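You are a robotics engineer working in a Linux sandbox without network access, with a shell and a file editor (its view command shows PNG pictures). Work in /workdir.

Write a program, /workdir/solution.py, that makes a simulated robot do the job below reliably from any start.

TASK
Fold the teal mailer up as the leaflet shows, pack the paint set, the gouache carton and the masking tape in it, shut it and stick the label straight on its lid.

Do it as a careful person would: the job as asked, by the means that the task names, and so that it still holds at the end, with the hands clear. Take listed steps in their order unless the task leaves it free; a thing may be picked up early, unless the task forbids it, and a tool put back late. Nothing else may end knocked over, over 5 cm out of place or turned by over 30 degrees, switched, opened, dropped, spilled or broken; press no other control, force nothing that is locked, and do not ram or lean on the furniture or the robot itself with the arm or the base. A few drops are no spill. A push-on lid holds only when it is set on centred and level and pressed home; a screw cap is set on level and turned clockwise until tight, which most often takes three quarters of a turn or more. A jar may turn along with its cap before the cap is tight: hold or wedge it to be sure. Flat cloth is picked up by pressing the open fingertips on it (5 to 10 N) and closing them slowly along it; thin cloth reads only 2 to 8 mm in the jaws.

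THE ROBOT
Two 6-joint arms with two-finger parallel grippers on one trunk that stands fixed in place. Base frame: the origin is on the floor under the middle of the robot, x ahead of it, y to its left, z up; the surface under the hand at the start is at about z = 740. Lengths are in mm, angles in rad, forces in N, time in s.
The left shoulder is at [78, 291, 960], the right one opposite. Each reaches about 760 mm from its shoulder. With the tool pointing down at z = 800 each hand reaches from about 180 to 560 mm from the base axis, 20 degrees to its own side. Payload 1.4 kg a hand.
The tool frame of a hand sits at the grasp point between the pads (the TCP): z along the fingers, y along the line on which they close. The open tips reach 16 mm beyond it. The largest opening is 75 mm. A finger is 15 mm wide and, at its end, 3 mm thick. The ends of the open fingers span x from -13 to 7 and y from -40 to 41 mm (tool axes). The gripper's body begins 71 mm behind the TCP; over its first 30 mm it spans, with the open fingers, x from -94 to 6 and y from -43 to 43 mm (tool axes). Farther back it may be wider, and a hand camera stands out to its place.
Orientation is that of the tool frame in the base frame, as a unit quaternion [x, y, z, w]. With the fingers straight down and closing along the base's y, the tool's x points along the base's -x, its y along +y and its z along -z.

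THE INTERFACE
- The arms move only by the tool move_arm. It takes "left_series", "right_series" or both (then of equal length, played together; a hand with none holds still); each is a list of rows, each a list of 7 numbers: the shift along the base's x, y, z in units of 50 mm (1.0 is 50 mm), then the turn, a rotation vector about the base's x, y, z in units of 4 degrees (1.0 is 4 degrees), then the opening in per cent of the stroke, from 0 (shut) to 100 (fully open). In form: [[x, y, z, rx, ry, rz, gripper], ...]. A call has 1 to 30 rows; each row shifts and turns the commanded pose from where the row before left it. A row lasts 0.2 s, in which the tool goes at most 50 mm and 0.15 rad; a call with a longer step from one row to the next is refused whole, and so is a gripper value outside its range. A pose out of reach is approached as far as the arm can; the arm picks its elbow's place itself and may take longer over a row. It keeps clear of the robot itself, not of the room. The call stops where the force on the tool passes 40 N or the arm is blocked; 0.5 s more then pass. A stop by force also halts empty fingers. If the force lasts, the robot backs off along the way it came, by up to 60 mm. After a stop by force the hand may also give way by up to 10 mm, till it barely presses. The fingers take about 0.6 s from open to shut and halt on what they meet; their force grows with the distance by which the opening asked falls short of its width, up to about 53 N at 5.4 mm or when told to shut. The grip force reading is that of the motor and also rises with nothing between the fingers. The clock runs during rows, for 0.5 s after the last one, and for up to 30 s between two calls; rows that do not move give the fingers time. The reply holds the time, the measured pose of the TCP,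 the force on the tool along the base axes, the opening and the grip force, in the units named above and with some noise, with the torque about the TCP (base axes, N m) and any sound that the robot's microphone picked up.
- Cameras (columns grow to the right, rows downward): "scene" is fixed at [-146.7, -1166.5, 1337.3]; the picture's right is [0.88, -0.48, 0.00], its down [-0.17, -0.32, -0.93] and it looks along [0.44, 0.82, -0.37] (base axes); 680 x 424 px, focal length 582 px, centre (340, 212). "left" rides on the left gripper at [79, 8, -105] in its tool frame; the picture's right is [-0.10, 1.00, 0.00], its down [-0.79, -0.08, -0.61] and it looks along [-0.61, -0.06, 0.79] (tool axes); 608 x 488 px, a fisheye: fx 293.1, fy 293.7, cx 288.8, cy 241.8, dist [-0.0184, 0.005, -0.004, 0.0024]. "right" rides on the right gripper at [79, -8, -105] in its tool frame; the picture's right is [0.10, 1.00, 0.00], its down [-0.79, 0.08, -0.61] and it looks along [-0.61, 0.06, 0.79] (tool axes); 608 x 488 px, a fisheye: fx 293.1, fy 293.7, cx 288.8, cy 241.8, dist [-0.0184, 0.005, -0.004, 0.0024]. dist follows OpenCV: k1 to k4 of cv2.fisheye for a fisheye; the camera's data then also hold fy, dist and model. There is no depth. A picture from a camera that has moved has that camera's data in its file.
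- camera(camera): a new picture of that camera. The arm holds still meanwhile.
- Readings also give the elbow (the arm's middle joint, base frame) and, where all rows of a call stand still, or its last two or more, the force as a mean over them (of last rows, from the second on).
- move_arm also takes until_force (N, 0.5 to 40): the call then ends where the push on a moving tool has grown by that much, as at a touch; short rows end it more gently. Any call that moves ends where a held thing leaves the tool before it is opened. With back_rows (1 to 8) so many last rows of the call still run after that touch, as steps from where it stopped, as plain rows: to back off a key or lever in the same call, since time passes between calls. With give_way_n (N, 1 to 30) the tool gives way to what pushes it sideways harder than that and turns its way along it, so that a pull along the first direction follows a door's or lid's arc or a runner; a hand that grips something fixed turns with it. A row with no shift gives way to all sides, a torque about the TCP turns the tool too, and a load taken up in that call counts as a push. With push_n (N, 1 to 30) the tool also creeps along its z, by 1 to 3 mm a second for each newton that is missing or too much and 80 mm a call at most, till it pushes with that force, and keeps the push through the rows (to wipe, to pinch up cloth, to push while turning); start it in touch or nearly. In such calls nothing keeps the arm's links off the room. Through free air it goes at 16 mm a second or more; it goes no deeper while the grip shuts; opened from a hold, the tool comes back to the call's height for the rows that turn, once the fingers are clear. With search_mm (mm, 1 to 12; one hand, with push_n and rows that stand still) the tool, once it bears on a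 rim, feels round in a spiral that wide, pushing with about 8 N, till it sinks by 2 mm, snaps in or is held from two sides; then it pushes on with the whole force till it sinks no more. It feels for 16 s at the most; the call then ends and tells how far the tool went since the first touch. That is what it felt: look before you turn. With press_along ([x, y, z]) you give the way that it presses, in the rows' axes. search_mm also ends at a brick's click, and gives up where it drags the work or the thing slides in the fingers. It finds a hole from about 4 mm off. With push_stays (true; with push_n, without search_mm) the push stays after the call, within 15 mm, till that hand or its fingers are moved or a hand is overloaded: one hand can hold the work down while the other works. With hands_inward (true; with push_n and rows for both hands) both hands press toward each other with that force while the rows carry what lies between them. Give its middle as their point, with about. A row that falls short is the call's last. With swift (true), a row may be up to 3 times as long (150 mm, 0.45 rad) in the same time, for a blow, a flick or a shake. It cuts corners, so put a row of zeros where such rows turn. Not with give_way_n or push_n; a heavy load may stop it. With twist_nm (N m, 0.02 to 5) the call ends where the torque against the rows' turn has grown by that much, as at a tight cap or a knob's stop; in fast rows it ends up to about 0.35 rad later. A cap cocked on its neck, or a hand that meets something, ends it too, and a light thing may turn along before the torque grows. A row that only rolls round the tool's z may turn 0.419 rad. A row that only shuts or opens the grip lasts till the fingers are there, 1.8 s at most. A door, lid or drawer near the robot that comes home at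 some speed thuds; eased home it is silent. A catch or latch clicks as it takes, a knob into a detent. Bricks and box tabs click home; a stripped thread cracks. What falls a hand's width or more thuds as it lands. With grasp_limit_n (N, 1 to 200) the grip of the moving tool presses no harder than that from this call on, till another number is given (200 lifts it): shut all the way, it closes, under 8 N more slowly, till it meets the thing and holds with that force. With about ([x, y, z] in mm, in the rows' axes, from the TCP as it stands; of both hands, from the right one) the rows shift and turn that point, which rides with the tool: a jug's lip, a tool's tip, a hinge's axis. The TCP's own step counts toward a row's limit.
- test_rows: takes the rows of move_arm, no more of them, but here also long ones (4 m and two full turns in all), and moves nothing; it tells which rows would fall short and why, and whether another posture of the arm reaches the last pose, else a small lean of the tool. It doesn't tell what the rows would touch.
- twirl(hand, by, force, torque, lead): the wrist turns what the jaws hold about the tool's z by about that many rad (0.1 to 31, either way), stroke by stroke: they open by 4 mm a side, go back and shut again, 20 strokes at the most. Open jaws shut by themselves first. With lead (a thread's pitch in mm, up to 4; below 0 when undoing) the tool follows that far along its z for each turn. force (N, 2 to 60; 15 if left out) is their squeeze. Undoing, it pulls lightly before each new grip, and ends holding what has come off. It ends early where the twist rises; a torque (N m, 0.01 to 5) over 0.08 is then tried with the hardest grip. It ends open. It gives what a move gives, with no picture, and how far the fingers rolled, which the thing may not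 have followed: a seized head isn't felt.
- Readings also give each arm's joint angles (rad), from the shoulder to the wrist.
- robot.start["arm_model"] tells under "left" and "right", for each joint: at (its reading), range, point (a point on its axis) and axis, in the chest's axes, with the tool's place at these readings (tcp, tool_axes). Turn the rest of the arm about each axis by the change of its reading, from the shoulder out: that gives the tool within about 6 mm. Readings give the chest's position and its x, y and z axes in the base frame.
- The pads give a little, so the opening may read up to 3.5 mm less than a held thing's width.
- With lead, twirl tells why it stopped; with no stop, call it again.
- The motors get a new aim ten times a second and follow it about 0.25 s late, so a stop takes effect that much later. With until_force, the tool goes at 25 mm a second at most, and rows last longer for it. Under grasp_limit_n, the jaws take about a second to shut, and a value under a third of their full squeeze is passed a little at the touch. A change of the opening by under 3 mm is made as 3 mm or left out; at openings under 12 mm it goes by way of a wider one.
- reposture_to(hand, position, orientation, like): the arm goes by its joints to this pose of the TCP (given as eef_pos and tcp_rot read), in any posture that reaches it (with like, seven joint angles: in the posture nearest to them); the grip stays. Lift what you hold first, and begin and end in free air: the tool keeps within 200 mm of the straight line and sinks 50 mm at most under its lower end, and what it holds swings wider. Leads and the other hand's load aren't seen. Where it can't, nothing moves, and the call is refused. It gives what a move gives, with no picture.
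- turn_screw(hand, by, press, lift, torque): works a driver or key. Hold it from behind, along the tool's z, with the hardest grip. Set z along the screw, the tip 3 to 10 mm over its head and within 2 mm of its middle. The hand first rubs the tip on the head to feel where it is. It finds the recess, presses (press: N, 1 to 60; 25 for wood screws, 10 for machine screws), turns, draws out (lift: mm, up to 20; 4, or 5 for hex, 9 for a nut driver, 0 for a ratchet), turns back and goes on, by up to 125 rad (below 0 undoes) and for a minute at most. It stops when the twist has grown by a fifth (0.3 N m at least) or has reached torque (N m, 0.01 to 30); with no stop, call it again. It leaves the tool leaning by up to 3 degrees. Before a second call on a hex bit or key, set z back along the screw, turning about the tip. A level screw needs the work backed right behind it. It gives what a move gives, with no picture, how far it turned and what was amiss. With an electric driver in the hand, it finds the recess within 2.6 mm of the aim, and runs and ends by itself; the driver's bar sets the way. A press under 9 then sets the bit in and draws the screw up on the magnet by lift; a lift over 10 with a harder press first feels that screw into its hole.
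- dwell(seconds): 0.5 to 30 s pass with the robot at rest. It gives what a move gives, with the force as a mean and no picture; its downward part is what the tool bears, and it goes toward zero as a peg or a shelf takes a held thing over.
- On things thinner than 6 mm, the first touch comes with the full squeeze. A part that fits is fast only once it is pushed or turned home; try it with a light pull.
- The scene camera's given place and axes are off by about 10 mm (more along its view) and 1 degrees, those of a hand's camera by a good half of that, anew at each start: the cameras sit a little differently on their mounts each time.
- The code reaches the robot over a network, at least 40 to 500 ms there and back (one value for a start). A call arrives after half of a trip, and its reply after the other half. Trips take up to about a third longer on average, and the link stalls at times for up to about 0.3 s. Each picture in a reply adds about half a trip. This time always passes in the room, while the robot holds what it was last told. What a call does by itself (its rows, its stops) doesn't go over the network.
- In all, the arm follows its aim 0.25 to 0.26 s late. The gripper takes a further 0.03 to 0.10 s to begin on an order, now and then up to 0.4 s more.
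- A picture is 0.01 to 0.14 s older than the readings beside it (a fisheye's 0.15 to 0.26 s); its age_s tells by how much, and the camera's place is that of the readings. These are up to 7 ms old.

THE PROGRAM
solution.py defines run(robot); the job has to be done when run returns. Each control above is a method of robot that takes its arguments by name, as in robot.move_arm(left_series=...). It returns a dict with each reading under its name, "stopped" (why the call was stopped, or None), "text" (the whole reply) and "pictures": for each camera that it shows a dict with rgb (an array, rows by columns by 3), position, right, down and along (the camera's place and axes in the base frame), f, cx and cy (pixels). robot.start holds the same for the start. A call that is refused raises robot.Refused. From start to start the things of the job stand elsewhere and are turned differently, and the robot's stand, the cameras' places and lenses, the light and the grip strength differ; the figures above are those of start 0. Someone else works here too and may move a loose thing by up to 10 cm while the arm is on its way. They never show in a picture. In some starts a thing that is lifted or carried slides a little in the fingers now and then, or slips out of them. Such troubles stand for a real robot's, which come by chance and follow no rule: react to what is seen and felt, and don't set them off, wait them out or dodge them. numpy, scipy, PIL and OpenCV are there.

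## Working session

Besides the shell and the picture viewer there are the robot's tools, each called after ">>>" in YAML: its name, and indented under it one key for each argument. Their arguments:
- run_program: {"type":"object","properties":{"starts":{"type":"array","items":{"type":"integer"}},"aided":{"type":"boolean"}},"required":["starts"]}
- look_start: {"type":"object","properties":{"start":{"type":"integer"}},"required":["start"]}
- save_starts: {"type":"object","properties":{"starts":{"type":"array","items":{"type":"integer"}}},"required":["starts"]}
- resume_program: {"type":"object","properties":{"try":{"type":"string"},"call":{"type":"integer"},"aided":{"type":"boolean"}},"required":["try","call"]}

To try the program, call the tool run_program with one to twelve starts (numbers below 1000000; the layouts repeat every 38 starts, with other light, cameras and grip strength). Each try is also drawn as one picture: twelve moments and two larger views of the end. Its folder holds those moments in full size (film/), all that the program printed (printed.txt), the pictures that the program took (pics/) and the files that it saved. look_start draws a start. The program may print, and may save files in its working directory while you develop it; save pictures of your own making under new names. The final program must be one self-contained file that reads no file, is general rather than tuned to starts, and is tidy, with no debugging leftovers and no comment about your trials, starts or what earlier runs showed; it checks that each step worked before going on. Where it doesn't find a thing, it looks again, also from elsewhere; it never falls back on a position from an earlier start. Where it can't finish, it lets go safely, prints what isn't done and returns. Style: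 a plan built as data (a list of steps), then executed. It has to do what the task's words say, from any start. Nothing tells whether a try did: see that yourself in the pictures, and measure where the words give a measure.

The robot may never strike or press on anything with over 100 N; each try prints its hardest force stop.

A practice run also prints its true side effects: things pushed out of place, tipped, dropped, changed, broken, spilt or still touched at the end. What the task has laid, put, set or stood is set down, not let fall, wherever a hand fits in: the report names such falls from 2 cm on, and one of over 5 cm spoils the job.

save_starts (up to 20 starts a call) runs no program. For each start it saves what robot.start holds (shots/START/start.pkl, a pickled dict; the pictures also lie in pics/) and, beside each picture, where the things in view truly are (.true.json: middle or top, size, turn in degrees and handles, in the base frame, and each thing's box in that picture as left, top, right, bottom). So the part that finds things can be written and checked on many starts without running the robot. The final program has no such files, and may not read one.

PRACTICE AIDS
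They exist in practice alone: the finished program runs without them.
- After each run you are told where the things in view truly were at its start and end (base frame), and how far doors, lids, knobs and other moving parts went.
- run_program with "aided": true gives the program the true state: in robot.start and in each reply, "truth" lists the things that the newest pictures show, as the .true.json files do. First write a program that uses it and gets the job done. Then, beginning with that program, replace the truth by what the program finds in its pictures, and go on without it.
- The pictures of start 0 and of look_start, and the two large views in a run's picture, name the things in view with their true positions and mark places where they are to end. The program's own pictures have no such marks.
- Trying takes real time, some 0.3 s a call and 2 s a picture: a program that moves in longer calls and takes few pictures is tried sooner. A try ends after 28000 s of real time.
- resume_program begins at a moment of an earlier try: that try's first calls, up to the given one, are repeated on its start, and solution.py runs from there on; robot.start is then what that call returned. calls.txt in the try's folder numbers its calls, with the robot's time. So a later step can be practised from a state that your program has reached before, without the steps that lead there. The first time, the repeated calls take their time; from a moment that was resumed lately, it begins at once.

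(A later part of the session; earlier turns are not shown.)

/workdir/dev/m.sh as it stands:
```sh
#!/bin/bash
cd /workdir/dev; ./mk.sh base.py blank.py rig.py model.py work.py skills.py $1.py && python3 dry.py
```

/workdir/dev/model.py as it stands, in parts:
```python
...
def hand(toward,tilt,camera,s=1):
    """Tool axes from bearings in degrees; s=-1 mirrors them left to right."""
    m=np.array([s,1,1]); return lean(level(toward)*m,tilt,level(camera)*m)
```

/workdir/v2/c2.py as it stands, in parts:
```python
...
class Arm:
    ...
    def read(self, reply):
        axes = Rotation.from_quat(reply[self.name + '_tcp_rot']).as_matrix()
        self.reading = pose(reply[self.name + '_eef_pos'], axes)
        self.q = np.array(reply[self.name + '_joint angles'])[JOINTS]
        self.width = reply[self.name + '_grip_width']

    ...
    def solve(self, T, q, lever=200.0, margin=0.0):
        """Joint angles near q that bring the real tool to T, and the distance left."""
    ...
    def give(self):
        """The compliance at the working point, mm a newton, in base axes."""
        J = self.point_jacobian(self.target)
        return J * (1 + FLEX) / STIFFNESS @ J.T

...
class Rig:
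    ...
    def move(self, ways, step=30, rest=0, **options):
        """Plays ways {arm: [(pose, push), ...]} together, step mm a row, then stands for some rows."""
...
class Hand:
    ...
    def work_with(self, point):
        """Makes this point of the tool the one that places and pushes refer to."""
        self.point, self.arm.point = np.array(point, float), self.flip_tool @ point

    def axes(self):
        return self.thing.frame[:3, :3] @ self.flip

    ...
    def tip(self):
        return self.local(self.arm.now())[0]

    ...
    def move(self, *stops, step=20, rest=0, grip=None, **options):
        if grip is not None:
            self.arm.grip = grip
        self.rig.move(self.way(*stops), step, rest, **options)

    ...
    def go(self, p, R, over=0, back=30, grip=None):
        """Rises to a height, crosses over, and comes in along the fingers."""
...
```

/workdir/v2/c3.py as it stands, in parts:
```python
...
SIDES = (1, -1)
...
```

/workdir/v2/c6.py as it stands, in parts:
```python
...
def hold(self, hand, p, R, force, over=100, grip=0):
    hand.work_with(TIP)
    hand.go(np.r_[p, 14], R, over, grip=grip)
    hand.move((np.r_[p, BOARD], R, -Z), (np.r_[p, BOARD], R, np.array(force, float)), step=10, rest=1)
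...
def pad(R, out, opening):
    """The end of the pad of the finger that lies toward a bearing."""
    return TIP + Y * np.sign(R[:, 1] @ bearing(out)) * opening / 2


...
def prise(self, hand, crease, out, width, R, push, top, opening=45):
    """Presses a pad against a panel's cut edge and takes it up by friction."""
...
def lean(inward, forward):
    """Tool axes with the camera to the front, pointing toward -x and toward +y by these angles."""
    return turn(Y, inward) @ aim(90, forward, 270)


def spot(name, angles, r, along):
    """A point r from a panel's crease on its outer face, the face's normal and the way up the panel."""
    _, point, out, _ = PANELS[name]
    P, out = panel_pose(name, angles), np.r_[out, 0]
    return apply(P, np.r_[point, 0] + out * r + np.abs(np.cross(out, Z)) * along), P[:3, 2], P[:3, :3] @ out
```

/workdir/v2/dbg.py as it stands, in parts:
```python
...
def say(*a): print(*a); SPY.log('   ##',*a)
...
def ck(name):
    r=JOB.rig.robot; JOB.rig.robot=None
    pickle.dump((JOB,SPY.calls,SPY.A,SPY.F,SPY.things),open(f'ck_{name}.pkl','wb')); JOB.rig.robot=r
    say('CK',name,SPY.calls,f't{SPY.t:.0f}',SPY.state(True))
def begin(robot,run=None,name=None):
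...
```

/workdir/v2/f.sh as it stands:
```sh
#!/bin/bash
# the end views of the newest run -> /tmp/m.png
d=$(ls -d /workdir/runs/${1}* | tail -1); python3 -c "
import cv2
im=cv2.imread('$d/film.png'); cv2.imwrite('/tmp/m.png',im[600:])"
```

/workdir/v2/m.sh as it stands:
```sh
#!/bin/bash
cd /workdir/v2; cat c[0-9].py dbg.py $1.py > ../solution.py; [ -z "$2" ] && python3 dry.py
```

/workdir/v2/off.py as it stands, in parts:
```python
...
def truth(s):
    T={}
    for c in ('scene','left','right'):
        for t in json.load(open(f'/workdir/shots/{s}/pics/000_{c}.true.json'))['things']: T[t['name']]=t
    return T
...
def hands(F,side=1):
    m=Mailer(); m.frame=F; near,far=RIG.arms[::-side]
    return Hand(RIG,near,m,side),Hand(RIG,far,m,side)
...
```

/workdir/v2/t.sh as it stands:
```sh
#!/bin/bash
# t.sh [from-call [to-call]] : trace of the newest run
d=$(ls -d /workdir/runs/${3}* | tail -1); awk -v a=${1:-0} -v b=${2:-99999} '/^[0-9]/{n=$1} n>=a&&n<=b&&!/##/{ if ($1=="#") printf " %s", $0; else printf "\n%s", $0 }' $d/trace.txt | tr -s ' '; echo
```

```bash
cd /workdir/v2; cat c6.py dbg.py x9.py x11.py dry.py drypatch.py off.py p.py lib.py
```

```text
NOOKS = {'notch': ((0, -107, 0), (0, -1, 0))}
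for s in SIDES:
    NOOKS['front', s] = ((s * 146, -59, 0), (s * 0.8, -0.6, 0))
    NOOKS['back', s] = ((s * 146, 59, 0), (s * 0.8, 0.6, 0))
    NOOKS['flap', s] = ((s * 84, 221, 0), (s * 0.8, 0.6, 0))
PAIRS = [pair[::k] for s in SIDES for k in SIDES
         for pair in ((('front', s), ('back', -s)), (('flap', s), ('front', -s)), (('flap', s), 'notch'))]


def standing(arm, p):
    """The tool pose with the shut fingertips standing at p, leaning only as far as the reach demands."""
    d = (p - shoulder(arm))[:2]
    tilt = np.clip((norm(d) - 400) / 4.5, 0, 42)
    R = aim(heading(d), tilt, heading(-d) - 30 * arm.side)
    return pose(p + Z * 7 * sin(tilt) - R @ TIP, R)


def pair_score(pair,frames):
    P=np.array([apply(F,[NOOKS[k][0] for k in pair]) for F in frames]); r=np.hypot(P[...,0]-60,P[...,1]-[300,-300])
    return min((P[:,0,1]-P[:,1,1]).min(),230)-3*(np.maximum(r-520,0)+np.maximum(230-r,0)+np.maximum(285-P[...,0],0)).max(0).sum()


def carry(self, end, pair=None, squeeze=3.5, down=2):
    """Slides the blank to a new place between two fingertips that stand in opposite nooks of its outline."""
    rig, start = self.rig, self.mailer.frame
    frames = [blend(start, end, t) for t in np.linspace(0, 1, 6)]
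    pair = pair or max(PAIRS, key=lambda p: pair_score(p, frames))
    seats, outs = (np.array([NOOKS[k][i] for k in pair], float) for i in (0, 1))
    inward = np.outer(SIDES, unit(seats[1] - seats[0]))

    def ways(*stops):
        return {arm: [(standing(arm, apply(F, seat + out * off + Z * z)), F[:3, :3] @ d * force - Z * down * (z == 0))
                      for F, off, z, force in stops] for arm, seat, out, d in zip(rig.arms, seats, outs, inward)}

    for arm, ((T, _),) in ways((start, 16, 40, 0)).items():
        arm.point, arm.grip = TIP, 0
        rig.travel(arm, [shifted(P, Z * max(0, TABLE + 110 - P[2, 3])) for P in (arm.goal(), T)] + [T])
    rig.move(ways((start, 16, 10, 0), (start, 16, 0, 0)), step=10, rest=1)
    rig.move(ways((start, 0, 0, squeeze)), step=6, rest=1)
    rig.move(ways(*[(F, 0, 0, squeeze) for F in frames[1:]]), step=15, rest=1)
    aimed = end
    for _ in range(3):
        tips, wanted = np.array([apply(arm.now(), TIP) for arm in rig.arms]), apply(end, seats)
        spin = turn(Z, wrap(heading(wanted[1] - wanted[0]) - heading(tips[1] - tips[0])))
        error = shifted(about(tips.mean(0), spin), (wanted - tips).mean(0) * [1, 1, 0])
        if norm(apply(error, tips) - tips, axis=1).max() < 4:
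            break
        aimed = error @ aimed
        rig.move(ways((aimed, 0, 0, squeeze)), step=10, rest=1)
    rig.move(ways((end, 0, 0, 0), (end, 16, 2, 0), (end, 16, 50, 0)), step=15)
    self.mailer.frame = end
Job.carry = carry


def sight(self, arm, free=(), choices=None):
    picture, mailer = self.rig.look(arm), self.mailer
    angles = dict(mailer.angles)
    if choices is not None:
        angles[free[0]] = best_angle(picture, mailer.frame, angles, free[0], choices)
    frame, angles, _, count = fit_silhouette([picture], mailer.frame, angles, free)
    say('sight', count, frame[:2, 3], round(yaw_of(frame), 1), {short(k): round(angles[k]) for k in free}, '|', SPY.state(True))
    if count >= 30:
        mailer.frame, mailer.angles = frame, angles
Job.sight = sight


def hold(self, hand, p, R, force, over=100, grip=0):
    hand.work_with(TIP)
    hand.go(np.r_[p, 14], R, over, grip=grip)
    hand.move((np.r_[p, BOARD], R, -Z), (np.r_[p, BOARD], R, np.array(force, float)), step=10, rest=1)
Job.hold = hold


def arc(crease, out, angle, r):
    """A point r from a crease on the outer face of a panel at this angle, the face's normal and the way up the panel."""
    up = bearing(out) * cos(angle) + Z * sin(angle)
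    normal = Z * cos(angle) - bearing(out) * sin(angle)
    return np.r_[crease, BOARD / 2] + up * r - normal * BOARD / 2, normal, up


def pad(R, out, opening):
    """The end of the pad of the finger that lies toward a bearing."""
    return TIP + Y * np.sign(R[:, 1] @ bearing(out)) * opening / 2


def swing(self, hand, crease, out, stops, force, most, strut=0):
    """Pushes a panel round its crease through stops (angle, radius, tool axes), as hard as it takes.

    Gives the angle that the fingertip came to while it was on the panel.
    """
    forces, reached = np.array([force, 0.0]), 0
    for k, (angle, r, R) in enumerate(stops + stops[-1:] * 4):
        p, *ways = arc(crease, out, angle, r)
        hand.move((p, R, (forces - [0, strut]) @ ways), step=max(6, r / 8))
        lag, ways = np.array(ways) @ (p - hand.tip()), np.array(ways) @ hand.axes().T
        note(angle, forces, lag)
        if strut and lag[1] > 2 * strut:
            break
        reached = angle - math.degrees(lag[0] / r)
        if k >= len(stops) - 1 and (lag[0] < 1.5 or forces[0] == most):
            break
        forces += np.clip(0.8 * np.linalg.solve(ways @ hand.arm.give() @ ways.T, lag), -2, 3)
        forces[0] = np.clip(forces[0], 0, most)
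        forces[1] = np.clip(forces[1], -0.4 * forces[0], 0.4 * forces[0]) * (not strut)
    return reached
Job.swing = swing


def prise(self, hand, crease, out, width, R, push, top, opening=45):
    """Presses a pad against a panel's cut edge and takes it up by friction."""
    edge, _, n = arc(crease, out, 0, width)
    hand.work_with(pad(R, out, opening))
    hand.go(edge + n * 10 + Z * 10, R, 60, grip=opening)
    hand.move((edge + n * 9, R, -3 * Z), (edge, R, -3 * n - 3 * Z), (edge, R, -push * n - 3 * Z), step=4, rest=1)
    hand.work_with(hand.point + R.T @ (edge - hand.tip()))
    reached = self.swing(hand, crease, out, [(a, width, R) for a in np.linspace(0, top, 6)[1:]], push / 6, push / 2, push)
    hand.move((hand.tip(), R), (edge + n * 20 + Z * hand.tip()[2], R))
    return reached
Job.prise = prise


def lean(inward, forward):
    """Tool axes with the camera to the front, pointing toward -x and toward +y by these angles."""
    return turn(Y, inward) @ aim(90, forward, 270)


def spot(name, angles, r, along):
    """A point r from a panel's crease on its outer face, the face's normal and the way up the panel."""
    _, point, out, _ = PANELS[name]
    P, out = panel_pose(name, angles), np.r_[out, 0]
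    return apply(P, np.r_[point, 0] + out * r + np.abs(np.cross(out, Z)) * along), P[:3, 2], P[:3, :3] @ out

# ================================================================ development harness
import sys,types,pickle,glob,traceback,os,time
np.set_printoptions(precision=1,suppress=True,linewidth=200)
NAMES={'front wall':'front','back wall':'back','lid':'lid','tuck flap':'flap'}
for s_,n_ in {1:'right',-1:'left'}.items():
    for k_,v_ in {'front ear':'front ear','back ear':'back ear','lid wing':'wing','outer wall':'outer','wall top':'top','inner wall':'inner'}.items(): NAMES[n_+' '+k_]=(v_,s_)
def short(n): return n[:2] if isinstance(n,str) else ''.join(w[0] for w in n[0].split()).upper()+('r' if n[1]>0 else 'l')
HAND_BALLS=np.array([[-4,0,0,10],[-14,0,-22,22],[-25,0,-48,32],[-62,0,-58,24],[-18,20,-85,26],[-18,-20,-85,26],[-70,20,-85,26],[-70,-20,-85,26],[-44,0,-125,32],[-44,0,-166,36],[75,0,-115,22],[45,0,-125,12],[15,0,-125,12]],float)
GUARD=np.array([[0,-3,-4,7,8],[0,-86,-5,-57,11],[0,-2,28,-58,9],[0,-2,-28,-58,9],[0,-38,-6,-132,19],[0,-89,35,-71,7],[0,-85,-38,-86,8],[0,-43,0,-162,34],[0,91,0,-118,7],[0,48,0,-117,7],
  [1,34,-3,-13,29],[2,-1,9,-1,49],[2,-9,-42,71,23],[2,-17,-39,12,26],[1,-30,2,-4,31],[3,-3,7,-10,47],[3,-4,8,22,44],[3,-2,-32,65,32],[3,0,-27,107,37],[3,-12,-30,142,38],[3,-24,-32,178,39],[3,0,0,224,46],[3,-11,3,266,56],[3,-41,-45,212,49]],float)
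def _axes(z,x):
    z=unit(z); x=unit(x-z*(x@z)); return np.c_[x,np.cross(z,x),z]
def gap(A,B): return (norm(A[:,None,:3]-B[None,:,:3],axis=2)-A[:,None,3]-B[None,:,3]).min()
def guard(a,q):
    T,P,A=a.nominal(q); F=np.array([T,pose(P[4],_axes(A[5],A[4])),pose(P[3],_axes(A[4],A[3])),pose(P[3],_axes(P[2]-P[3],A[3]))])[GUARD[:,0].astype(int)]
    return np.c_[np.einsum('kij,kj->ki',F[:,:3,:3],GUARD[:,1:4])+F[:,:3,3],GUARD[:,4]]
def balls(a,q,real=True):
    T=a.actual(q)[0] if real else a.nominal(q)[0]
    return np.c_[apply(T,HAND_BALLS[:,:3]),HAND_BALLS[:,3]]
def hand_points(w):
    P=[]
    for z,x0,t in zip(*[np.interp(np.linspace(15,-57,19),[-57,-40,-20,0,15],v) for v in ([-57,-40,-20,0,15],[-100,-58,-39,-20,-8],[22,16,9,5,3])]):
        for x in np.linspace(x0,5,max(3,int((5-x0)/8))):
            for s in (1,-1): P+=[(x,s*w/2,z),(x,s*(w/2+t),z)]
    P+=[(x,y,z) for x in np.linspace(-94,6,9) for y in np.linspace(-43,43,7) for z in (-63,-90)]
    P+=[(-44+30*math.cos(a),30*math.sin(a),z) for a in np.arange(8)*math.pi/4 for z in (-110,-140,-170,-195)]
    P+=[(x,y,z) for x in (62,88) for y in (-22,0,22) for z in (-98,-130)]
    return np.array(P,float)
from scipy.spatial import cKDTree
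import functools
@functools.lru_cache(None)
def cloud(w):
    P=list(hand_points(w))+[(x,y,z) for x in np.linspace(-94,6,11) for y in np.linspace(-43,43,10) for z in (-63,-76,-89,-102) if z in (-63,-102) or x in (-94,6) or abs(y)==43]
    P+=[(x,y,-122) for x in range(0,70,10) for y in (-10,10)]+[(x,y,z) for x in (62,75,88) for y in (-22,-11,0,11,22) for z in (-98,-114,-130)]
    P+=[(-44+33*cos(a),33*sin(a),z) for a in range(0,360,24) for z in range(-110,-200,-12)]
    P=np.array(P,float); return P,cKDTree(P)
def apart(A,wa,B,wb):
    return cloud(5*round(wa/5))[1].query(apply(inv(A)@B,cloud(5*round(wb/5))[0]),distance_upper_bound=60)[0].min().clip(0,60)-3
def panel_gap(P,angles,name):
    L=apply(inv(panel_pose(name,angles)),P); a=np.array(PANELS[name][3],float); d=np.roll(a,-1,0)-a; r=L[:,None,:2]-a
    t=np.clip((r*d).sum(2)/(d*d).sum(1),0,1); e=norm(r-t[...,None]*d,axis=2).min(1)
    cross=((r[...,1]<0)!=(r[...,1]<d[:,1]))&(r[...,0]<d[:,0]*r[...,1]/(d[:,1]+1e-9)); e[cross.sum(1)%2==1]=0
    return np.hypot(e,np.maximum(np.abs(L[:,2]-1.5)-1.5,0))
def clear(T,w,angles,skip=25,below=12):
    H=hand_points(w); P=apply(T,H[H[:,2]<15-skip])
    d={short(n):panel_gap(P,angles,n).min() for n in PANELS}; d['table']=P[:,2].min()
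    return {n:round(v) for n,v in sorted(d.items(),key=lambda t:t[1])[:3] if v<below}
class Spy:
    def __init__(s,robot):
        s.robot=robot; s.start=robot.start; s.calls=0; s.A={}; s.F=None; s.things={}; s.shown={}; s.t=0; s.see(robot.start); s.file=open('trace.txt','w'); s.warn={}; s.pics=[]; s.sounds=[]
    def see(s,r):
        s.t=r.get('time',s.t); s.last=r
        for t in r.get('truth') or []:
            n=t['name'].replace('teal mailer ',''); s.things[n]=t
            if n in NAMES and 'now' in t: s.A[NAMES[n]]=t['now']
            if n=='teal mailer': s.F=t
    def state(s,full=False):
        d={short(n):round(v) for n,v in s.A.items()}
        if s.F: d['@']=(*[round(c) for c in s.F['centre']],round(s.F['yaw']),round(s.F.get('tilt',0)))
        o=' '.join(f'{k}={v}'.replace(' ','') for k,v in d.items() if (v if full else v!=s.shown.get(k,0))); s.shown=d; return o
    def log(s,*a): print(*a,file=s.file,flush=True)
    def __getattr__(s,name):
        def call(**kw):
            r=getattr(s.robot,name)(**kw); s.calls+=1; s.see(r); return r
        return call
SPY=None; JOB=None
def note(*a): SPY.log('   #',*a)
def say(*a): print(*a); SPY.log('   ##',*a)
_row=Arm.row; _send=Rig.send; _look=Rig.look
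def row(a,T,push):
    r=_row(a,T,push); a.__dict__.setdefault('_rows',[]).append((a.target,a.target+a.bend)); return r
def send(g,rows,options):
    n=max(map(len,rows.values())); Q=[a.__dict__.pop('_rows',None) or [(a.target,a.target+a.bend)]*n for a in g.arms]; w=[]
    gs=min(apart(*[v for a,q in zip(g.arms,Q) for v in (a.actual(q[i][0])[0],a.grip)]) for i in range(n)); gc=min(gap(*(guard(a,q[i][1]) for a,q in zip(g.arms,Q))) for i in range(n))
    if gs<10 or gc<10: w.append(f'GAP{gs:.0f}/{gc:.0f}')
    for a,q in zip(g.arms,Q):
        if a.name+'_series' not in rows: continue
        qc=np.array([x[1] for x in q]); lim=np.minimum(qc-a.limits[0],a.limits[1]-qc).min(0)
        if lim.min()<.02: w.append(f'{a.name[0]}JOINT{lim.argmin()}')
        B=np.concatenate([balls(a,x,False) for x in qc])
        if 'DRY' in globals() and JOB.mailer.frame is not None:
            Fi=inv(JOB.mailer.frame); A=JOB.mailer.angles; hits={}
            for i,x in enumerate(q):
                T=Fi@a.actual(x[0])[0]
                for k,v in clear(T,a.grip,A,0 if TRAVEL else 35,12 if TRAVEL else 3).items(): hits[k]=min(hits.get(k,(99,)),(v,i))
                G=guard(a,x[0])[10:]; P=apply(Fi,G[:,:3]); v=min([(panel_gap(P,A,k)-G[:,3]).min() for k in PANELS]+[(P[:,2]-G[:,3]).min()])
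                if v<10: hits['arm']=min(hits.get('arm',(99,)),(round(v),i))
            if hits: w.append(a.name[0]+'HIT '+' '.join(f'{k}:{v}@{i}' for k,(v,i) in hits.items()))
        if ((B[:,0]-B[:,3]<165)&(B[:,2]-B[:,3]<860)).any(): w.append(a.name[0]+'BODY')
    try: _send(g,rows,options)
    except Trouble as e: w.append('STOP '+str(e)); raise
    finally:
        F=JOB.mailer.frame if JOB.mailer.frame is not None else np.eye(4); o=[]
        for a in g.arms:
            if a.name+'_series' not in rows: continue
            T=inv(F)@a.now(); p=apply(T,a.point); e=p-apply(inv(F)@a.goal(),a.point); f=F[:3,:3].T@a.push
            i=lambda v:','.join(f'{x:.0f}' for x in v)
            o.append(f'{a.name[0].upper()} {i(p)} e{i(e)}'+(f' f{i(f)}' if norm(f) else '')+f' w{a.width:.0f}')
            c=clear(T,a.width,SPY.A or JOB.mailer.angles,below=4)
            if c: o.append('!'+','.join(c))
        snd=[l for l in SPY.last['text'].split('\n') if 'sound' in l.lower() or 'heard' in l.lower()]
        SPY.log(SPY.calls,*o,'|',SPY.state(),*w,*snd)
        if w: SPY.warn[SPY.calls]=w
def look(g,a):
    p=_look(g,a); SPY.pics.append(dict(call=SPY.calls,arm=a.name,data=dict(p.__dict__),A=dict(SPY.A),F=SPY.F,frame=JOB.mailer.frame,angles=dict(JOB.mailer.angles),things=dict(SPY.things),tools={b.name:(b.now(),b.width) for b in g.arms})); return p
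TRAVEL=False; _travel=Rig.travel
def travel(g,*a,**k):
    global TRAVEL
    TRAVEL=True
    try: _travel(g,*a,**k)
    finally: TRAVEL=False
Rig.travel=travel
Arm.row=row; Rig.send=send; Rig.look=look
_m=types.ModuleType('sol'); sys.modules['sol']=_m
for _k,_v in list(globals().items()):
    if isinstance(_v,type) and _v.__module__==Arm.__module__ and _v is not Arm: setattr(_m,_k,_v); _v.__module__='sol'
_m.Arm=Arm; Arm.__module__='sol'
def ck(name):
    r=JOB.rig.robot; JOB.rig.robot=None
    pickle.dump((JOB,SPY.calls,SPY.A,SPY.F,SPY.things),open(f'ck_{name}.pkl','wb')); JOB.rig.robot=r
    say('CK',name,SPY.calls,f't{SPY.t:.0f}',SPY.state(True))
def begin(robot,run=None,name=None):
    global SPY,JOB
    SPY=Spy(robot)
    if run:
        JOB,SPY.calls,SPY.A,SPY.F,SPY.things=pickle.load(open(glob.glob(f'/workdir/runs/{run}_*/ck_{name}.pkl')[0],'rb')); JOB.rig.robot=SPY; SPY.state()
        if 'DRY' in globals(): robot.bind(JOB); SPY.A={}
    else:
        JOB=Job(SPY)
        if 'DRY' in globals(): robot.bind(JOB)
    return JOB
def run(robot):
    try: experiment(robot)
    except Trouble as e: say('TROUBLE',e)
    except Exception: say(traceback.format_exc()[-900:])
    finally:
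        if SPY:
            say('END',SPY.calls,f't{SPY.t:.0f}',SPY.state(True),list(SPY.warn)); pickle.dump(SPY.pics,open('pics.pkl','wb'))
def front(j):
    h,L=j.hands(1); c=(-26,-56.5)
    j.hold(L,[-26,16],aim(270,50,180),[0,-5,-25]); 
    say(j.prise(h,c,270,54.5,aim(90,9,180),14,33)); ck('pried')
    R=lambda a:aim(90,np.interp(a,[90,150],[28,45]),180)
    h.work_with(pad(R(0),270,20)); h.go(np.array([-26,-121,12.]),R(0),30,back=0,grip=20)
    h.move(([-26,-121,2],R(0),-2*Z),([-26,-107,2],R(0),4*Y-Z),step=4,rest=1)
    j.swing(h,c,270,[(a,r,R(a)) for a,r in ((15,49),(30,47),(45,44),(65,42),(85,42),(105,42),(122,42),(136,42),(147,42))],3,11); ck('f147')
    h.move(*[(arc(c,270,a,42)[0],R(a)) for a in (147,120,90,70)],([-26,-100,80],R(70)),step=12,rest=1)
    L.withdraw(60); j.park(L.arm); ck('front')
def back(j):
    h,L=j.hands(1); c=(0,56.5)
    j.hold(h,[0,-25],aim(90,14,180),[0,2,-20]); ck('held')
    say(j.prise(L,(0,111.7),90,156,aim(270,10,180),5,25)); ck('pried2')
    R=aim(270,35,180); L.work_with(pad(R,90,40)); L.go(np.array([0,280,10.]),R,60,grip=40)
    L.move(([0,280,3],R),([0,255,3],R),step=5)
    L.move(*[(arc(c,90,a,r)[0],R,arc(c,90,a,r)[1]) for a,r in ((5,195),(15,190),(30,188),(45,186),(60,186),(75,186),(88,186))],step=25,rest=1)
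    L.move(*[(arc(c,90,a,r)[0],R) for a,r in ((65,190),(45,195),(42,250))],step=25,rest=1)
    ck('let')
    L.work_with(TIP); R=lambda a:aim(270,np.interp(a,[55,120],[72,40]),180)
    L.move(([0,290,70],R(50)),grip=0); L.move(([0,140,28],R(50)),(arc(c,90,45,46)[0],R(50)),step=15)
    f=j.swing(L,c,90,[(a,47,R(a)) for a in (60,75,90,105,115,125,133,140,147)],3,20); ck('147')
    L.move(*[(arc(c,90,a,44)[0],R(a)) for a in (147,120,90,65)],([0,150,50],R(55)),([0,260,70],R(55)),step=12,rest=1); ck('back')
def experiment(robot):
    j=begin(robot,'058','w'); front(j); back(j)
def slide(j,hand,end):
    m=j.mailer; hand.work_with(TIP); p,n,up=spot('front',{'front':85},34,-30); R=aim(0,20,180); p=p+n*1.5
    hand.go(p,R,260,back=45,grip=30); hand.move((p,R),grip=0,rest=4)
    start=m.frame; stops=[]
    for t in np.linspace(0,1,5)[1:]:
        m.frame=blend(start,end,t); stops+=hand.way((p,R,-Z))[hand.arm]
    j.rig.move({hand.arm:stops},step=12,rest=2)
    hand.move((p,R),grip=30,rest=3); hand.withdraw(60)
def ears(j,side):
    near,far=j.hands(side); A=j.mailer.angles
    j.hold(far,[-10,0],lean(-20,30),[0,0,-15])
    near.work_with(TIP)
    for name,y,R,r in (('front ear',-1,lean(25,0),36),('back ear',1,lean(45,30),36)):
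        def at(b,r=r):
            p,n,up=spot((name,1),{**A,(name,1):b},r,y*80); return p-n*(8 if y<0 else 10),R,n*1.5
        s=at(-20)[0]; near.go(s+[35,0,0],R,100,back=0,grip=0)
        near.move((s,R),*[at(b) for b in (0,30,60,90,120,140,152)],step=10,rest=2); note(SPY.state(True))
        near.move(*[at(b)[:2] for b in (152,120,90,65)],([150,y*20,60],R),step=14)
    far.withdraw(25); far.move(([-10,-10,110],lean(-20,30)),([-130,-40,130],lean(-20,30)))
def experiment(robot):
    j=begin(robot,'066','back'); h,L=j.hands(1); j.mailer.angles={'front':79,'back':77,'lid':-17}
    h.withdraw(110); j.park(h.arm)
    slide(j,L,on_table(390,30,-90)); ck('slid')
    L.go(np.array([-40,-60,170.]),aim(90,15,250),back=0); j.sight(L.arm,('front','back','lid')); ck('s')
    ears(j,1); ck('ears1'); ears(j,-1); ck('ears2')
"""Kinematic dry run of ../solution.py"""
import sys,os,pickle,numpy as np
src=open('/workdir/solution.py').read(); ns={'__name__':'solx'}
os.makedirs('/tmp/dry',exist_ok=True); os.chdir('/tmp/dry')
exec(compile(src,'/workdir/solution.py','exec'),ns); ns['DRY']=True
Rot=ns['Rotation']; st=pickle.load(open('/workdir/shots/11/start.pkl','rb')); st.pop('truth',None)
class Mock:
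    start=st; t=0
    def bind(s,job): s.g=job.rig
    def reply(s):
        r=dict(time=round(s.t,1),stopped=None,text='',truth=[],pictures=st['pictures'])
        for a in s.g.arms:
            h=a.name; q=a.target+a.bend*ns['FLEX']/(1+ns['FLEX']); T=a.nominal(q)[0]
            r[h+'_eef_pos']=T[:3,3]; r[h+'_tcp_rot']=Rot.from_matrix(T[:3,:3]).as_quat(); r[h+'_joint angles']=np.insert(q,2,0)
            r[h+'_grip_width']=a.grip; r[h+'_force']=[0,0,0]; r[h+'_grip_force']=0; r[h+'_ft_torque']=[0,0,0]
        return r
    def move_arm(s,left_series=None,right_series=None,**kw):
        s.t+=.7+.2*len(left_series or right_series); return s.reply()
    def camera(s,camera): return s.reply()
    def dwell(s,seconds): return s.reply()
exec(open('/workdir/v2/drypatch.py').read(),ns)
ns['run'](Mock())
def _vb(self,arm,picture):
    self.mailer.frame=on_table(424,25,-67); self.survey.views.append((arm,arm.q,None,0,np.zeros(6)))
Job.view_blank=_vb
Job.sight=lambda s,*a,**k:None
import glob,pickle,json,sys,time,os
os.makedirs('/tmp/dry',exist_ok=True); os.chdir('/tmp/dry')
for _f in sorted(glob.glob('/workdir/v2/c[0-9].py'))+['/workdir/v2/dbg.py']: exec(compile(open(_f).read(),_f,'exec'))
def load(run,name): return pickle.load(open(glob.glob(f'/workdir/runs/{run}_*/ck_{name}.pkl')[0],'rb'))[0]
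def pics(run):
    out=pickle.load(open(glob.glob(f'/workdir/runs/{run}_*/pics.pkl')[0],'rb'))
    for d in out: d['p']=Picture.__new__(Picture); d['p'].__dict__.update(d['data'])
    return out
def start(s): return pickle.load(open(f'/workdir/shots/{s}/start.pkl','rb'))
def truth(s):
    T={}
    for c in ('scene','left','right'):
        for t in json.load(open(f'/workdir/shots/{s}/pics/000_{c}.true.json'))['things']: T[t['name']]=t
    return T
def sheet(ims,n,fn='/tmp/m.png'):
    H=max(i.shape[0] for i in ims); W=max(i.shape[1] for i in ims)
    ims=[cv2.copyMakeBorder(np.ascontiguousarray(i),0,H-i.shape[0],0,W-i.shape[1],0) for i in ims]
    while len(ims)%n: ims.append(ims[0]*0)
    cv2.imwrite(fn,np.vstack([np.hstack(ims[i:i+n]) for i in range(0,len(ims),n)])[...,::-1])
import itertools
ST=start(13); RIG=Rig(type('R',(),{'start':ST}))
def hands(F,side=1):
    m=Mailer(); m.frame=F; near,far=RIG.arms[::-side]
    return Hand(RIG,near,m,side),Hand(RIG,far,m,side)
def st(h,p,R,f=(0,0,0),pt=TIP,w=0,q=None):
    """margin, balls, guard, body gap, tool pose in the (mirrored) mailer frame, q"""
    a=h.arm; h.work_with(pt); T=h.pose(np.array(p,float),R); q,e=a.solve(T,a.rest if q is None else q)
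    qc=q+a.point_jacobian(q).T@(h.axes()@np.array(f,float))*(1+FLEX)/STIFFNESS
    m=-e/100 if e>1 else min(min((x-a.limits[0]).min(),(a.limits[1]-x).min(),x[2]-.45) for x in (q,qc))
    B=balls(a,qc); body=np.where(B[:,2]-B[:,3]<860,B[:,0]-B[:,3]-168,99).min()
    return dict(m=m,B=balls(a,q),G=guard(a,qc),body=body,T=pose(np.array(p,float)-R@pt,R),q=q,w=w)
def cl(s,A,skip=25):
    c=clear(s['T'],s['w'],A,skip,99); return min([(v,k) for k,v in c.items()]+[(99,'')])
def path(h,stops):
    """stops: (angles,p,R,f,pt,w)"""
    out=[]; q=None
    for A,*x in stops: s=st(h,*x,q=q); q=s['q']; s['A']=A; out.append(s)
    return out
def report(P,skip=25): return dict(m=round(min(s['m'] for s in P),2),body=round(min(s['body'] for s in P)),cl=[cl(s,s['A'],skip) for s in P])
def pair(s,P): return min(apart(s['T'],s['w'],x['T'],x['w']) for x in P),min(gap(s['G'],x['G']) for x in P)
def search(cases,p,f,tilts=(0,15,30,45,55),towards=range(0,360,20),cams=range(0,360,45),n=6,pt=TIP,w=0,skip=25):
    """cases: (hand, path of the other hand)"""
    out=[]
    for tilt in tilts:
        for to in (towards if tilt else [0]):
            for cam in cams:
                R=aim(to,tilt,to+cam); s=dict(T=pose(np.array(p,float)-R@pt,R),w=w)
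                c=min(cl(s,x['A'],skip) for x in cases[0][1][::2]+cases[0][1][-1:])
                if c[0]<3: continue
                r=[]
                for h,P in cases:
                    s=st(h,p,R,f,pt,w); r.append((s['m'],s['body'],*pair(s,P)))
                    if s['m']<.08: break
                r=np.min(r,0)
                if r[0]>=.08: out.append((min(r[1]+10,r[2],r[3],c[0]+8,40)+10*min(r[0],.5),(to,tilt,(to+cam)%360),r.round(2).tolist(),c))
    for x in sorted(out,key=lambda x:-x[0])[:n]: print(round(x[0]),x[1],'m%.2f body%.0f gap%.0f guard%.0f'%tuple(x[2]),x[3])
def face(name,A,x,r,off=-3):
    """a point off the outer face of a panel (flat coordinates) and its normal"""
    P=panel_pose(name,A); return apply(P,[x,r,off]),P[:3,2]
import sys
exec(open('/workdir/v2/off.py').read())
run=sys.argv[1]; P=pics(run); sel=eval(sys.argv[2]) if len(sys.argv)>2 else range(len(P))
crop=eval(sys.argv[3]) if len(sys.argv)>3 else None
ims=[P[i]['p'].rgb for i in sel]
if crop: ims=[cv2.resize(i[crop[1]:crop[3],crop[0]:crop[2]],None,fx=crop[4],fy=crop[4],interpolation=cv2.INTER_CUBIC) for i in ims]
sheet(ims,min(len(ims),int(sys.argv[4]) if len(sys.argv)>4 else 2)); print([P[i]['call'] for i in sel])
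import glob,pickle,json,sys,time
for _f in ('c1','c2','c3'): exec(open(f'/workdir/v2/{_f}.py').read())
np.set_printoptions(precision=1,suppress=True,linewidth=200)
def start(s): return pickle.load(open(f'/workdir/shots/{s}/start.pkl','rb'))
def truth(s):
    T={}
    for c in ('scene','left','right'):
        for t in json.load(open(f'/workdir/shots/{s}/pics/000_{c}.true.json'))['things']: T[t['name']]=t
    return T
def sheet(ims,n,fn='/tmp/m.png'):
    H=max(i.shape[0] for i in ims); W=max(i.shape[1] for i in ims)
    ims=[cv2.copyMakeBorder(np.ascontiguousarray(i),0,H-i.shape[0],0,W-i.shape[1],0) for i in ims]
    while len(ims)%n: ims.append(ims[0]*0)
    cv2.imwrite(fn,np.vstack([np.hstack(ims[i:i+n]) for i in range(0,len(ims),n)])[...,::-1])
```

```bash
cd /workdir/v2; ./f.sh 068; ./t.sh 149 200 068; ls /workdir/runs | tail -5; ls /workdir/dev /workdir/pics | head -80
```

```text
150 R 0,-52,111 e0,-0,1 w0 | 
151 R -125,-293,207 e1,-2,2 w0 | 
152 L -49,-58,76 e-3,2,-2 w30 | 
153 L -48,-57,76 e-3,3,-2 w30 | 
154 L -30,-57,32 e-0,2,-3 w30 !fr | 
155 L -31,-57,33 e-1,3,-3 w2 !fr | fr=90 ba=75 @=(380,-34,741,4,0)
156 L -29,-56,34 e1,3,-1 f0,0,-1 w2 !fr | fr=89 ba=68 li=-18 @=(390,27,742,-89,0)
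157 L -27,-56,37 e3,4,1 w30 | fr=79 @=(390,27,741,-89,0)
158 L -49,-58,93 e2,2,1 w30 | 
159 L -41,-59,169 e-1,1,-1 w30 | 
161 L -16,-14,41 e3,1,3 w0 | 
162 L -8,1,14 e2,1,0 w0 | 
163 L -4,4,14 e6,4,11 f0,0,-15 w0 | @=(391,27,741,-89,0)
164 R 157,-86,14 e1,-1,-2 w0 | 
165 R 63,-46,31 e0,-5,-1 f-1,-1,-0 w0 | FEr=157 fr=65 # FEl=-3 BEl=-7 FEr=157 fr=65 ba=68 li=-18 BEr=-7 fl=-1 @=(391,27,741,-89,0)
166 R 150,-19,60 e-0,1,-0 w0 | FEr=82
167 R 157,89,14 e2,2,1 w0 | 
168 R 66,48,37 e2,6,3 f-1,1,-1 w0 | ba=62 BEr=138 # FEl=-3 BEl=-7 FEr=82 fr=65 ba=62 li=-18 BEr=138 fl=-1 @=(391,27,741,-89,0)
169 R 152,20,60 e1,0,0 w0 | BEr=71
170 L -17,-9,25 e0,3,1 w0 | 
171 L -128,-38,132 e2,2,2 w0 | 
172 R 20,-15,39 e1,0,1 w0 | 
173 R 11,1,16 e1,1,2 w0 | 
174 R 10,1,12 e0,1,9 f0,0,-15 w0 | @=(392,27,741,-89,0)
175 L -154,-80,16 e1,5,-0 w0 | 
176 L -63,-43,31 e-0,-2,-1 f1,-1,-0 w0 | FEl=154 fr=66 # FEl=154 BEl=-7 FEr=82 fr=66 ba=62 li=-18 BEr=71 fl=-1 @=(392,27,741,-89,0)
177 L -149,-18,62 e1,2,2 w0 | FEl=80
178 L -153,88,14 e1,1,1 w0 | 
179 L -61,51,38 e2,9,4 f1,1,-1 w0 | BEl=144 ba=61 # FEl=80 BEl=144 FEr=82 fr=66 ba=61 li=-18 BEr=71 fl=-1 @=(392,27,741,-89,0)
180 L -149,22,60 e1,2,0 w0 | BEl=74
181 R 19,-12,24 e2,0,0 w0 | @=(392,28,741,-89,0)
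182 R 130,-38,131 e0,2,1 w0 | 
064_start11
065_start11
066_start11
067_start11
068_start11
/workdir/dev:
base.py
blank.py
dry.py
e1.py
e10.py
e11.py
e12.py
e13.py
e14.py
e15.py
e16.py
e17.py
e18.py
e19.py
e2.py
e20.py
e21.py
e22.py
e23.py
e24.py
e3.py
e4.py
e5.py
e6.py
e7.py
e8.py
e9.py
lib.py
m.sh
mk.sh
model.py
off.py
rig.py
skills.py
v.py
work.py

/workdir/pics:
```

View /tmp/m.png

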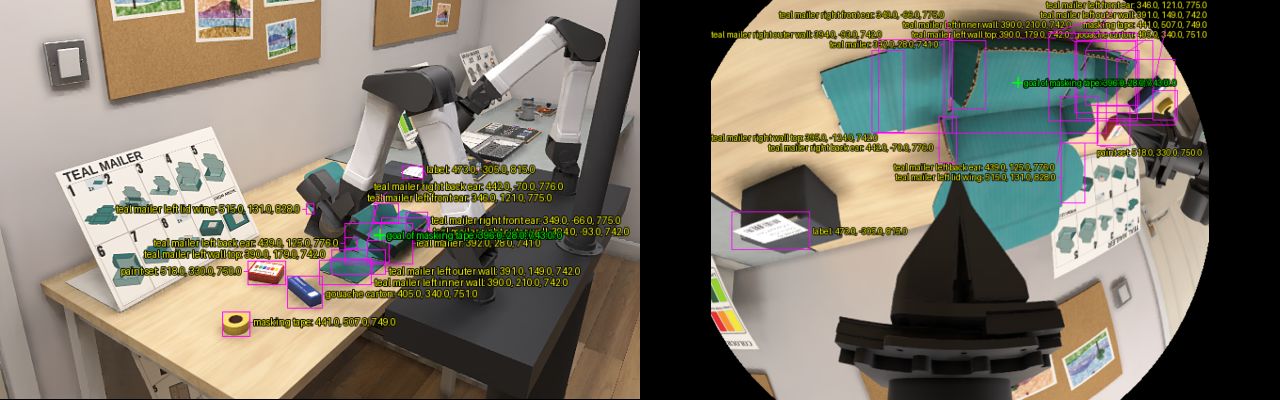

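View /workdir/start0/pics/000_scene.png

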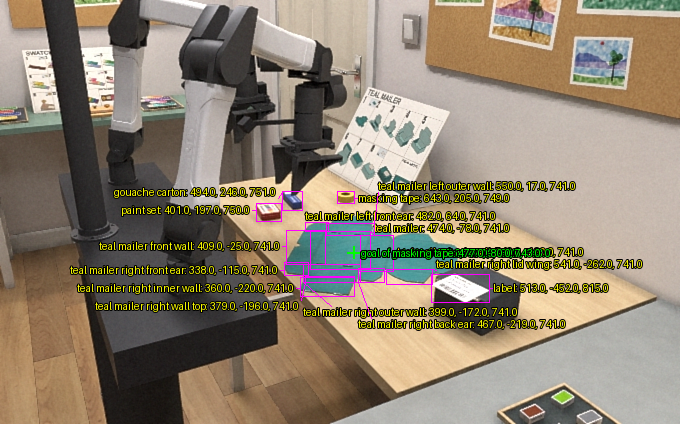

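```bash
cd /workdir/v2; cat > /tmp/a.py <<'E'
exec(open('/workdir/v2/off.py').read())
T=truth(11)
for k,v in T.items():
    if 'wall' in k or 'ear' in k or 'wing' in k: continue
    print(k,{a:b for a,b in v.items() if a not in('name','box')})
print(T['teal mailer right inner wall'])
E
python3 /tmp/a.py; ls /workdir/runs/068*; grep -n "tab\|click" -i /workdir/runs/068*/*.txt | head
```

```text
teal mailer {'centre': [424.0, 25.0, 741.0], 'size': [186.0, 113.0, 3.0], 'yaw': -67.0, 'tilt': 0, 'foot_top_z': [740.0, 743.0]}
paint set {'centre': [518.0, 330.0, 750.0], 'size': [72.0, 54.0, 21.0], 'yaw': 20.0, 'tilt': 0, 'foot_top_z': [740.0, 761.0]}
teal mailer inside {'top': [428.0, 27.0, 743.0], 'size': [142.0, 86.0], 'yaw': -67.0}
gouache carton {'centre': [405.0, 340.0, 751.0], 'size': [92.0, 28.0, 22.0], 'yaw': 161.0, 'tilt': 0, 'foot_top_z': [740.0, 762.0]}
masking tape {'centre': [441.0, 507.0, 749.0], 'size': [50.0, 50.0, 19.0], 'yaw': 161.0, 'tilt': 0, 'foot_top_z': [740.0, 759.0]}
label {'centre': [473.0, -305.0, 815.0], 'size': [80.0, 66.0, 0.0], 'yaw': -85.0, 'tilt': 0, 'foot_top_z': [815.0, 816.0]}
sienna watercolour pan {'centre': [393.0, -558.0, 752.0], 'size': [19.0, 30.0, 12.0], 'yaw': -91.0, 'tilt': 0, 'foot_top_z': [746.0, 758.0]}
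lime watercolour pan {'centre': [457.0, -557.0, 752.0], 'size': [19.0, 30.0, 12.0], 'yaw': -84.0, 'tilt': 0, 'foot_top_z': [746.0, 758.0]}
rose watercolour pan {'centre': [393.0, -603.0, 752.0], 'size': [19.0, 30.0, 12.0], 'yaw': -90.0, 'tilt': 0, 'foot_top_z': [746.0, 758.0]}
label feeder {'centre': [523.0, -301.0, 777.0], 'size': [120.0, 118.0, 75.0], 'yaw': -85.0, 'tilt': 0, 'foot_top_z': [740.0, 815.0]}
grey watercolour pan {'centre': [457.0, -605.0, 752.0], 'size': [19.0, 30.0, 12.0], 'yaw': -93.0, 'tilt': 0, 'foot_top_z': [746.0, 758.0]}
calls.txt
ck_ears1.pkl
ck_ears2.pkl
ck_s.pkl
ck_slid.pkl
film
film.png
pics
pics.pkl
printed.txt
solution.py
trace.txtTraceback (most recent call last):
  File "/tmp/a.py", line 6, in <module>
    print(T['teal mailer right inner wall'])
          ~^^^^^^^^^^^^^^^^^^^^^^^^^^^^^^^^
KeyError: 'teal mailer right inner wall'
```

```bash
cd /workdir/v2; cat > x12.py <<'E'
def chain(a,b,c,r,y=0,name='inner'):
    return spot((name,1),{('outer',1):a,('top',1):b,('inner',1):c},r,y)
def steer(hand,stops,force,most,step=8):
    """stops (p,R,grip)"""
    force=np.array(force,float)
    for p,R,grip in stops:
        hand.arm.grip=grip
        hand.move((p,R,force),step=step)
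        lag=p-hand.tip(); A=hand.axes()
        force=force+np.clip(.7*np.linalg.solve(A.T@hand.arm.give()@A,lag),-2,2)*[1,0,1]
        force*=min(1,most/(norm(force)+1e-9))
    return force
def pass1(j,side):
    near,far=j.hands(side)
    j.hold(far,[-10,0],lean(-20,30),[0,0,-15])
    say(j.prise(near,(110,0),0,98,lean(10,20),7,30)); ck('pried')
    R=lambda t:lean(np.interp(t,[60,120],[28,42]),25)
    near.work_with(pad(R(0),0,20)); near.go(np.array([218,0,12.]),R(0),30,back=0,grip=20)
    near.move(([218,0,2],R(0),-2*Z),([204,0,2],R(0),-3*X-Z),step=4,rest=1)
    S=[(10,4,3,47),(25,10,8,45),(45,15,12,42),(60,22,18,40),(68,32,28,40),(70,45,40,40),(68,55,50,40)]
    steer(near,[(chain(*s)[0],R(sum(s[:3])),20) for s in S],[-1,0,1],6); ck('p1')
    near.move(*[(chain(*s)[0],R(sum(s[:3]))) for s in [(68,55,50,40),(55,40,35,42),(40,28,24,44),(25,15,12,50)]],([225,0,60],R(60)),step=12,rest=1); ck('let')
def experiment(robot):
    j=begin(robot,'068','ears2'); j.mailer.angles={'front':66,'back':61,'lid':-18,**{(n,s):75 for n in('front ear','back ear') for s in SIDES}}
    pass1(j,1)
E
./m.sh x12; grep '!\|GAP\|JOI\|BODY\|HIT' /tmp/dry/trace.txt
```

```text
29.9990974698377
CK pried 194 t20 @=(392,28,741,-89,0)
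CK p1 203 t34 @=(392,28,741,-89,0)
CK let 204 t39 @=(392,28,741,-89,0)
END 204 t39 @=(392,28,741,-89,0) [195]
195 R 218,-0,12 e0,0,0 w20 |  rHIT table:11@5
```

>>> resume_program:
  try: "068"
  call: 182
  aided: true

```text
refused: try: one of 057_start11, 058_start11, 059_start11, 060_start11, 061_start11, 062_start11, 063_start11, 064_start11, 065_start11, 066_start11, 067_start11, 068_start11
```

>>> resume_program:
  try: "068_start11"
  call: 182
  aided: true

```text
start 11: the program ran to its end; ended at 443 s after 21 calls; force stops 0; side effects: pc mailer is still touched; picture: runs/069_start11/film.png
truly, at the start (base frame, mm): teal mailer middle [424.0, 25.0, 741.0], turned -67.0 degrees; paint set middle [518.0, 330.0, 750.0], turned 20.0 degrees; teal mailer inside top [428.0, 27.0, 743.0], turned -67.0 degrees; gouache carton middle [405.0, 340.0, 751.0], turned 161.0 degrees; masking tape middle [441.0, 507.0, 749.0], turned 161.0 degrees; label middle [473.0, -305.0, 815.0], turned -85.0 degrees; teal mailer left inner wall middle [353.0, 193.0, 741.0], turned to 0.0 degrees (shut 90.0, open 0.0); sienna watercolour pan middle [393.0, -558.0, 752.0], turned -91.0 degrees; teal mailer left wall top middle [365.0, 165.0, 741.0], turned to 0.0 degrees (shut 90.0, open 0.0); teal mailer left outer wall middle [377.0, 136.0, 741.0], turned to -0.0 degrees (shut 90.0, open 0.0); lime watercolour pan middle [457.0, -557.0, 752.0], turned -84.0 degrees; rose watercolour pan middle [393.0, -603.0, 752.0], turned -90.0 degrees; teal mailer left front ear middle [303.0, 98.0, 741.0], turned to -0.0 degrees (shut 90.0, open 0.0); label feeder middle [523.0, -301.0, 777.0], turned -85.0 degrees; teal mailer left back ear middle [455.0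, 163.0, 741.0], turned to 0.0 degrees (shut 90.0, open 0.0); grey watercolour pan middle [457.0, -605.0, 752.0], turned -93.0 degrees
truly, at the end (base frame, mm): teal mailer middle [394.0, 27.0, 741.0], turned -89.0 degrees; paint set middle [518.0, 330.0, 750.0], turned 20.0 degrees; teal mailer inside top [398.0, 27.0, 743.0], turned -89.0 degrees; gouache carton middle [405.0, 340.0, 751.0], turned 161.0 degrees; masking tape middle [441.0, 507.0, 749.0], turned 161.0 degrees; label middle [473.0, -305.0, 815.0], turned -85.0 degrees; teal mailer front wall middle [326.0, 26.0, 766.0], turned to 66.4 degrees (shut 90.0, open 0.0); teal mailer back wall middle [464.0, 28.0, 766.0], turned to 61.1 degrees (shut 90.0, open 0.0); teal mailer right inner wall middle [396.0, -156.0, 743.0], turned to 1.3 degrees (shut 90.0, open 0.0); teal mailer left front ear middle [348.0, 120.0, 775.0], turned to 79.8 degrees (shut 90.0, open 0.0); teal mailer right wall top middle [396.0, -125.0, 742.0], turned to 1.2 degrees (shut 90.0, open 0.0); teal mailer left back ear middle [441.0, 124.0, 776.0], turned to 73.6 degrees (shut 90.0, open 0.0); teal mailer left outer wall middle [392.0, 148.0, 742.0], turned to 0.0 degrees (shut 90.0, open 0.0); teal mailer right front ear middle [351.0, -67.0, 775.0], turned to 81.9 degrees (shut 90.0, open 0.0); teal mailer right outer wall middle [396.0, -94.0, 742.0], turned to 0.3 degrees (shut 90.0, open 0.0); teal mailer right back ear middle [444.0, -71.0, 776.0], turned to 71.3 degrees (shut 90.0, open 0.0)
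truly, parts that move: teal mailer left inner wall turns from 90 (shut) to 0 (open) degrees: 0 at the start, 0 to 0 on the way, 0 at the end; teal mailer left wall top turns from 90 (shut) to 0 (open) degrees: 0 at the start, 0 to 0.1 on the way, 0.1 at the end; teal mailer left outer wall turns from 90 (shut) to 0 (open) degrees: -0 at the start, -0 to -0 on the way, 0 at the end; teal mailer left front ear turns from 90 (shut) to 0 (open) degrees: -0 at the start, -2.8 to 154.1 on the way, 79.8 at the end; teal mailer left back ear turns from 90 (shut) to 0 (open) degrees: 0 at the start, -7.1 to 143.9 on the way, 73.6 at the end; teal mailer front wall turns from 90 (shut) to 0 (open) degrees: 78.6 at the start, 65.1 to 89.5 on the way, 66.4 at the end; teal mailer back wall turns from 90 (shut) to 0 (open) degrees: 77 at the start, 60.9 to 77 on the way, 61.1 at the end; teal mailer right outer wall turns from 90 (shut) to 0 (open) degrees: -0 at the start, -0 to 4.6 on the way, 0.3 at the end
19.26568832658316
CK pried 193 t425 FEl=80 BEl=74 FEr=82 fr=66 ba=61 Or=1 li=-18 BEr=71 fl=-1 @=(394,27,741,-89,0)
CK p1 202 t439 FEl=80 BEl=74 FEr=82 fr=66 ba=61 li=-18 BEr=71 Ir=1 fl=-1 @=(394,27,741,-89,0)
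CK let 203 t443 FEl=80 BEl=74 FEr=82 fr=66 ba=61 li=-18 BEr=71 Ir=1 fl=-1 @=(394,27,741,-89,0)
END 203 t443 FEl=80 BEl=74 FEr=82 fr=66 ba=61 li=-18 BEr=71 Ir=1 fl=-1 @=(394,27,741,-89,0) []
```

```bash
cd /workdir/v2; ./t.sh
```

```text
183 L -13,-13,42 e6,2,3 w0 | 
184 L -7,1,15 e3,1,1 w0 | 
185 L -3,3,13 e7,3,10 f0,0,-15 w0 | @=(394,27,741,-89,0)
186 R 225,-12,39 e2,-1,1 w44 | 
187 R 219,0,11 e1,0,1 w44 | 
188 R 208,-4,6 e-0,-4,6 f-7,-0,-3 w45 | 
189 R 207,-1,12 e-0,-1,1 f-7,-0,0 w45 | Or=3 Ir=4 # 6.0 [1.2 0. ] [-1.3 0.2]
190 R 205,-1,21 e-1,-1,1 f-7,-0,-1 w45 | Ir=8 # 12.0 [ 0.7 -0. ] [-1.1 0.7]
191 R 201,-1,32 e-2,-1,2 f-7,-0,-2 w45 | Or=5 Ir=12 # 18.0 [0.5 0. ] [-2.2 1.8]
192 R 172,0,44 e-28,0,4 f-6,-0,-3 w44 | Or=1 Ir=0 # 24.0 [0.1 0. ] [-14.6 24.1]
193 R 229,-1,45 e1,-1,1 w44 | 
194 R 219,-1,13 e1,-1,1 w20 | 
195 R 210,1,6 e6,1,4 f-3,-0,-1 w20 | Or=0
196 R 200,5,29 e0,5,4 f-1,-0,1 w20 | Ir=1
197 R 177,-1,61 e-6,-1,3 f-2,-0,-0 w20 | 
198 R 148,-4,87 e-2,-4,1 f-1,-0,-1 w20 | 
199 R 119,-8,89 e3,-8,-7 f-1,-0,-2 w20 | 
200 R 90,-5,90 e0,-5,-2 f-1,-0,-1 w20 | 
201 R 72,-6,76 e-1,-6,-2 f-2,-0,-2 w20 | 
202 R 72,-6,61 e1,-6,-4 f-1,-0,-1 w20 | 
203 R 224,-2,61 e-1,-2,1 w20 | 
```

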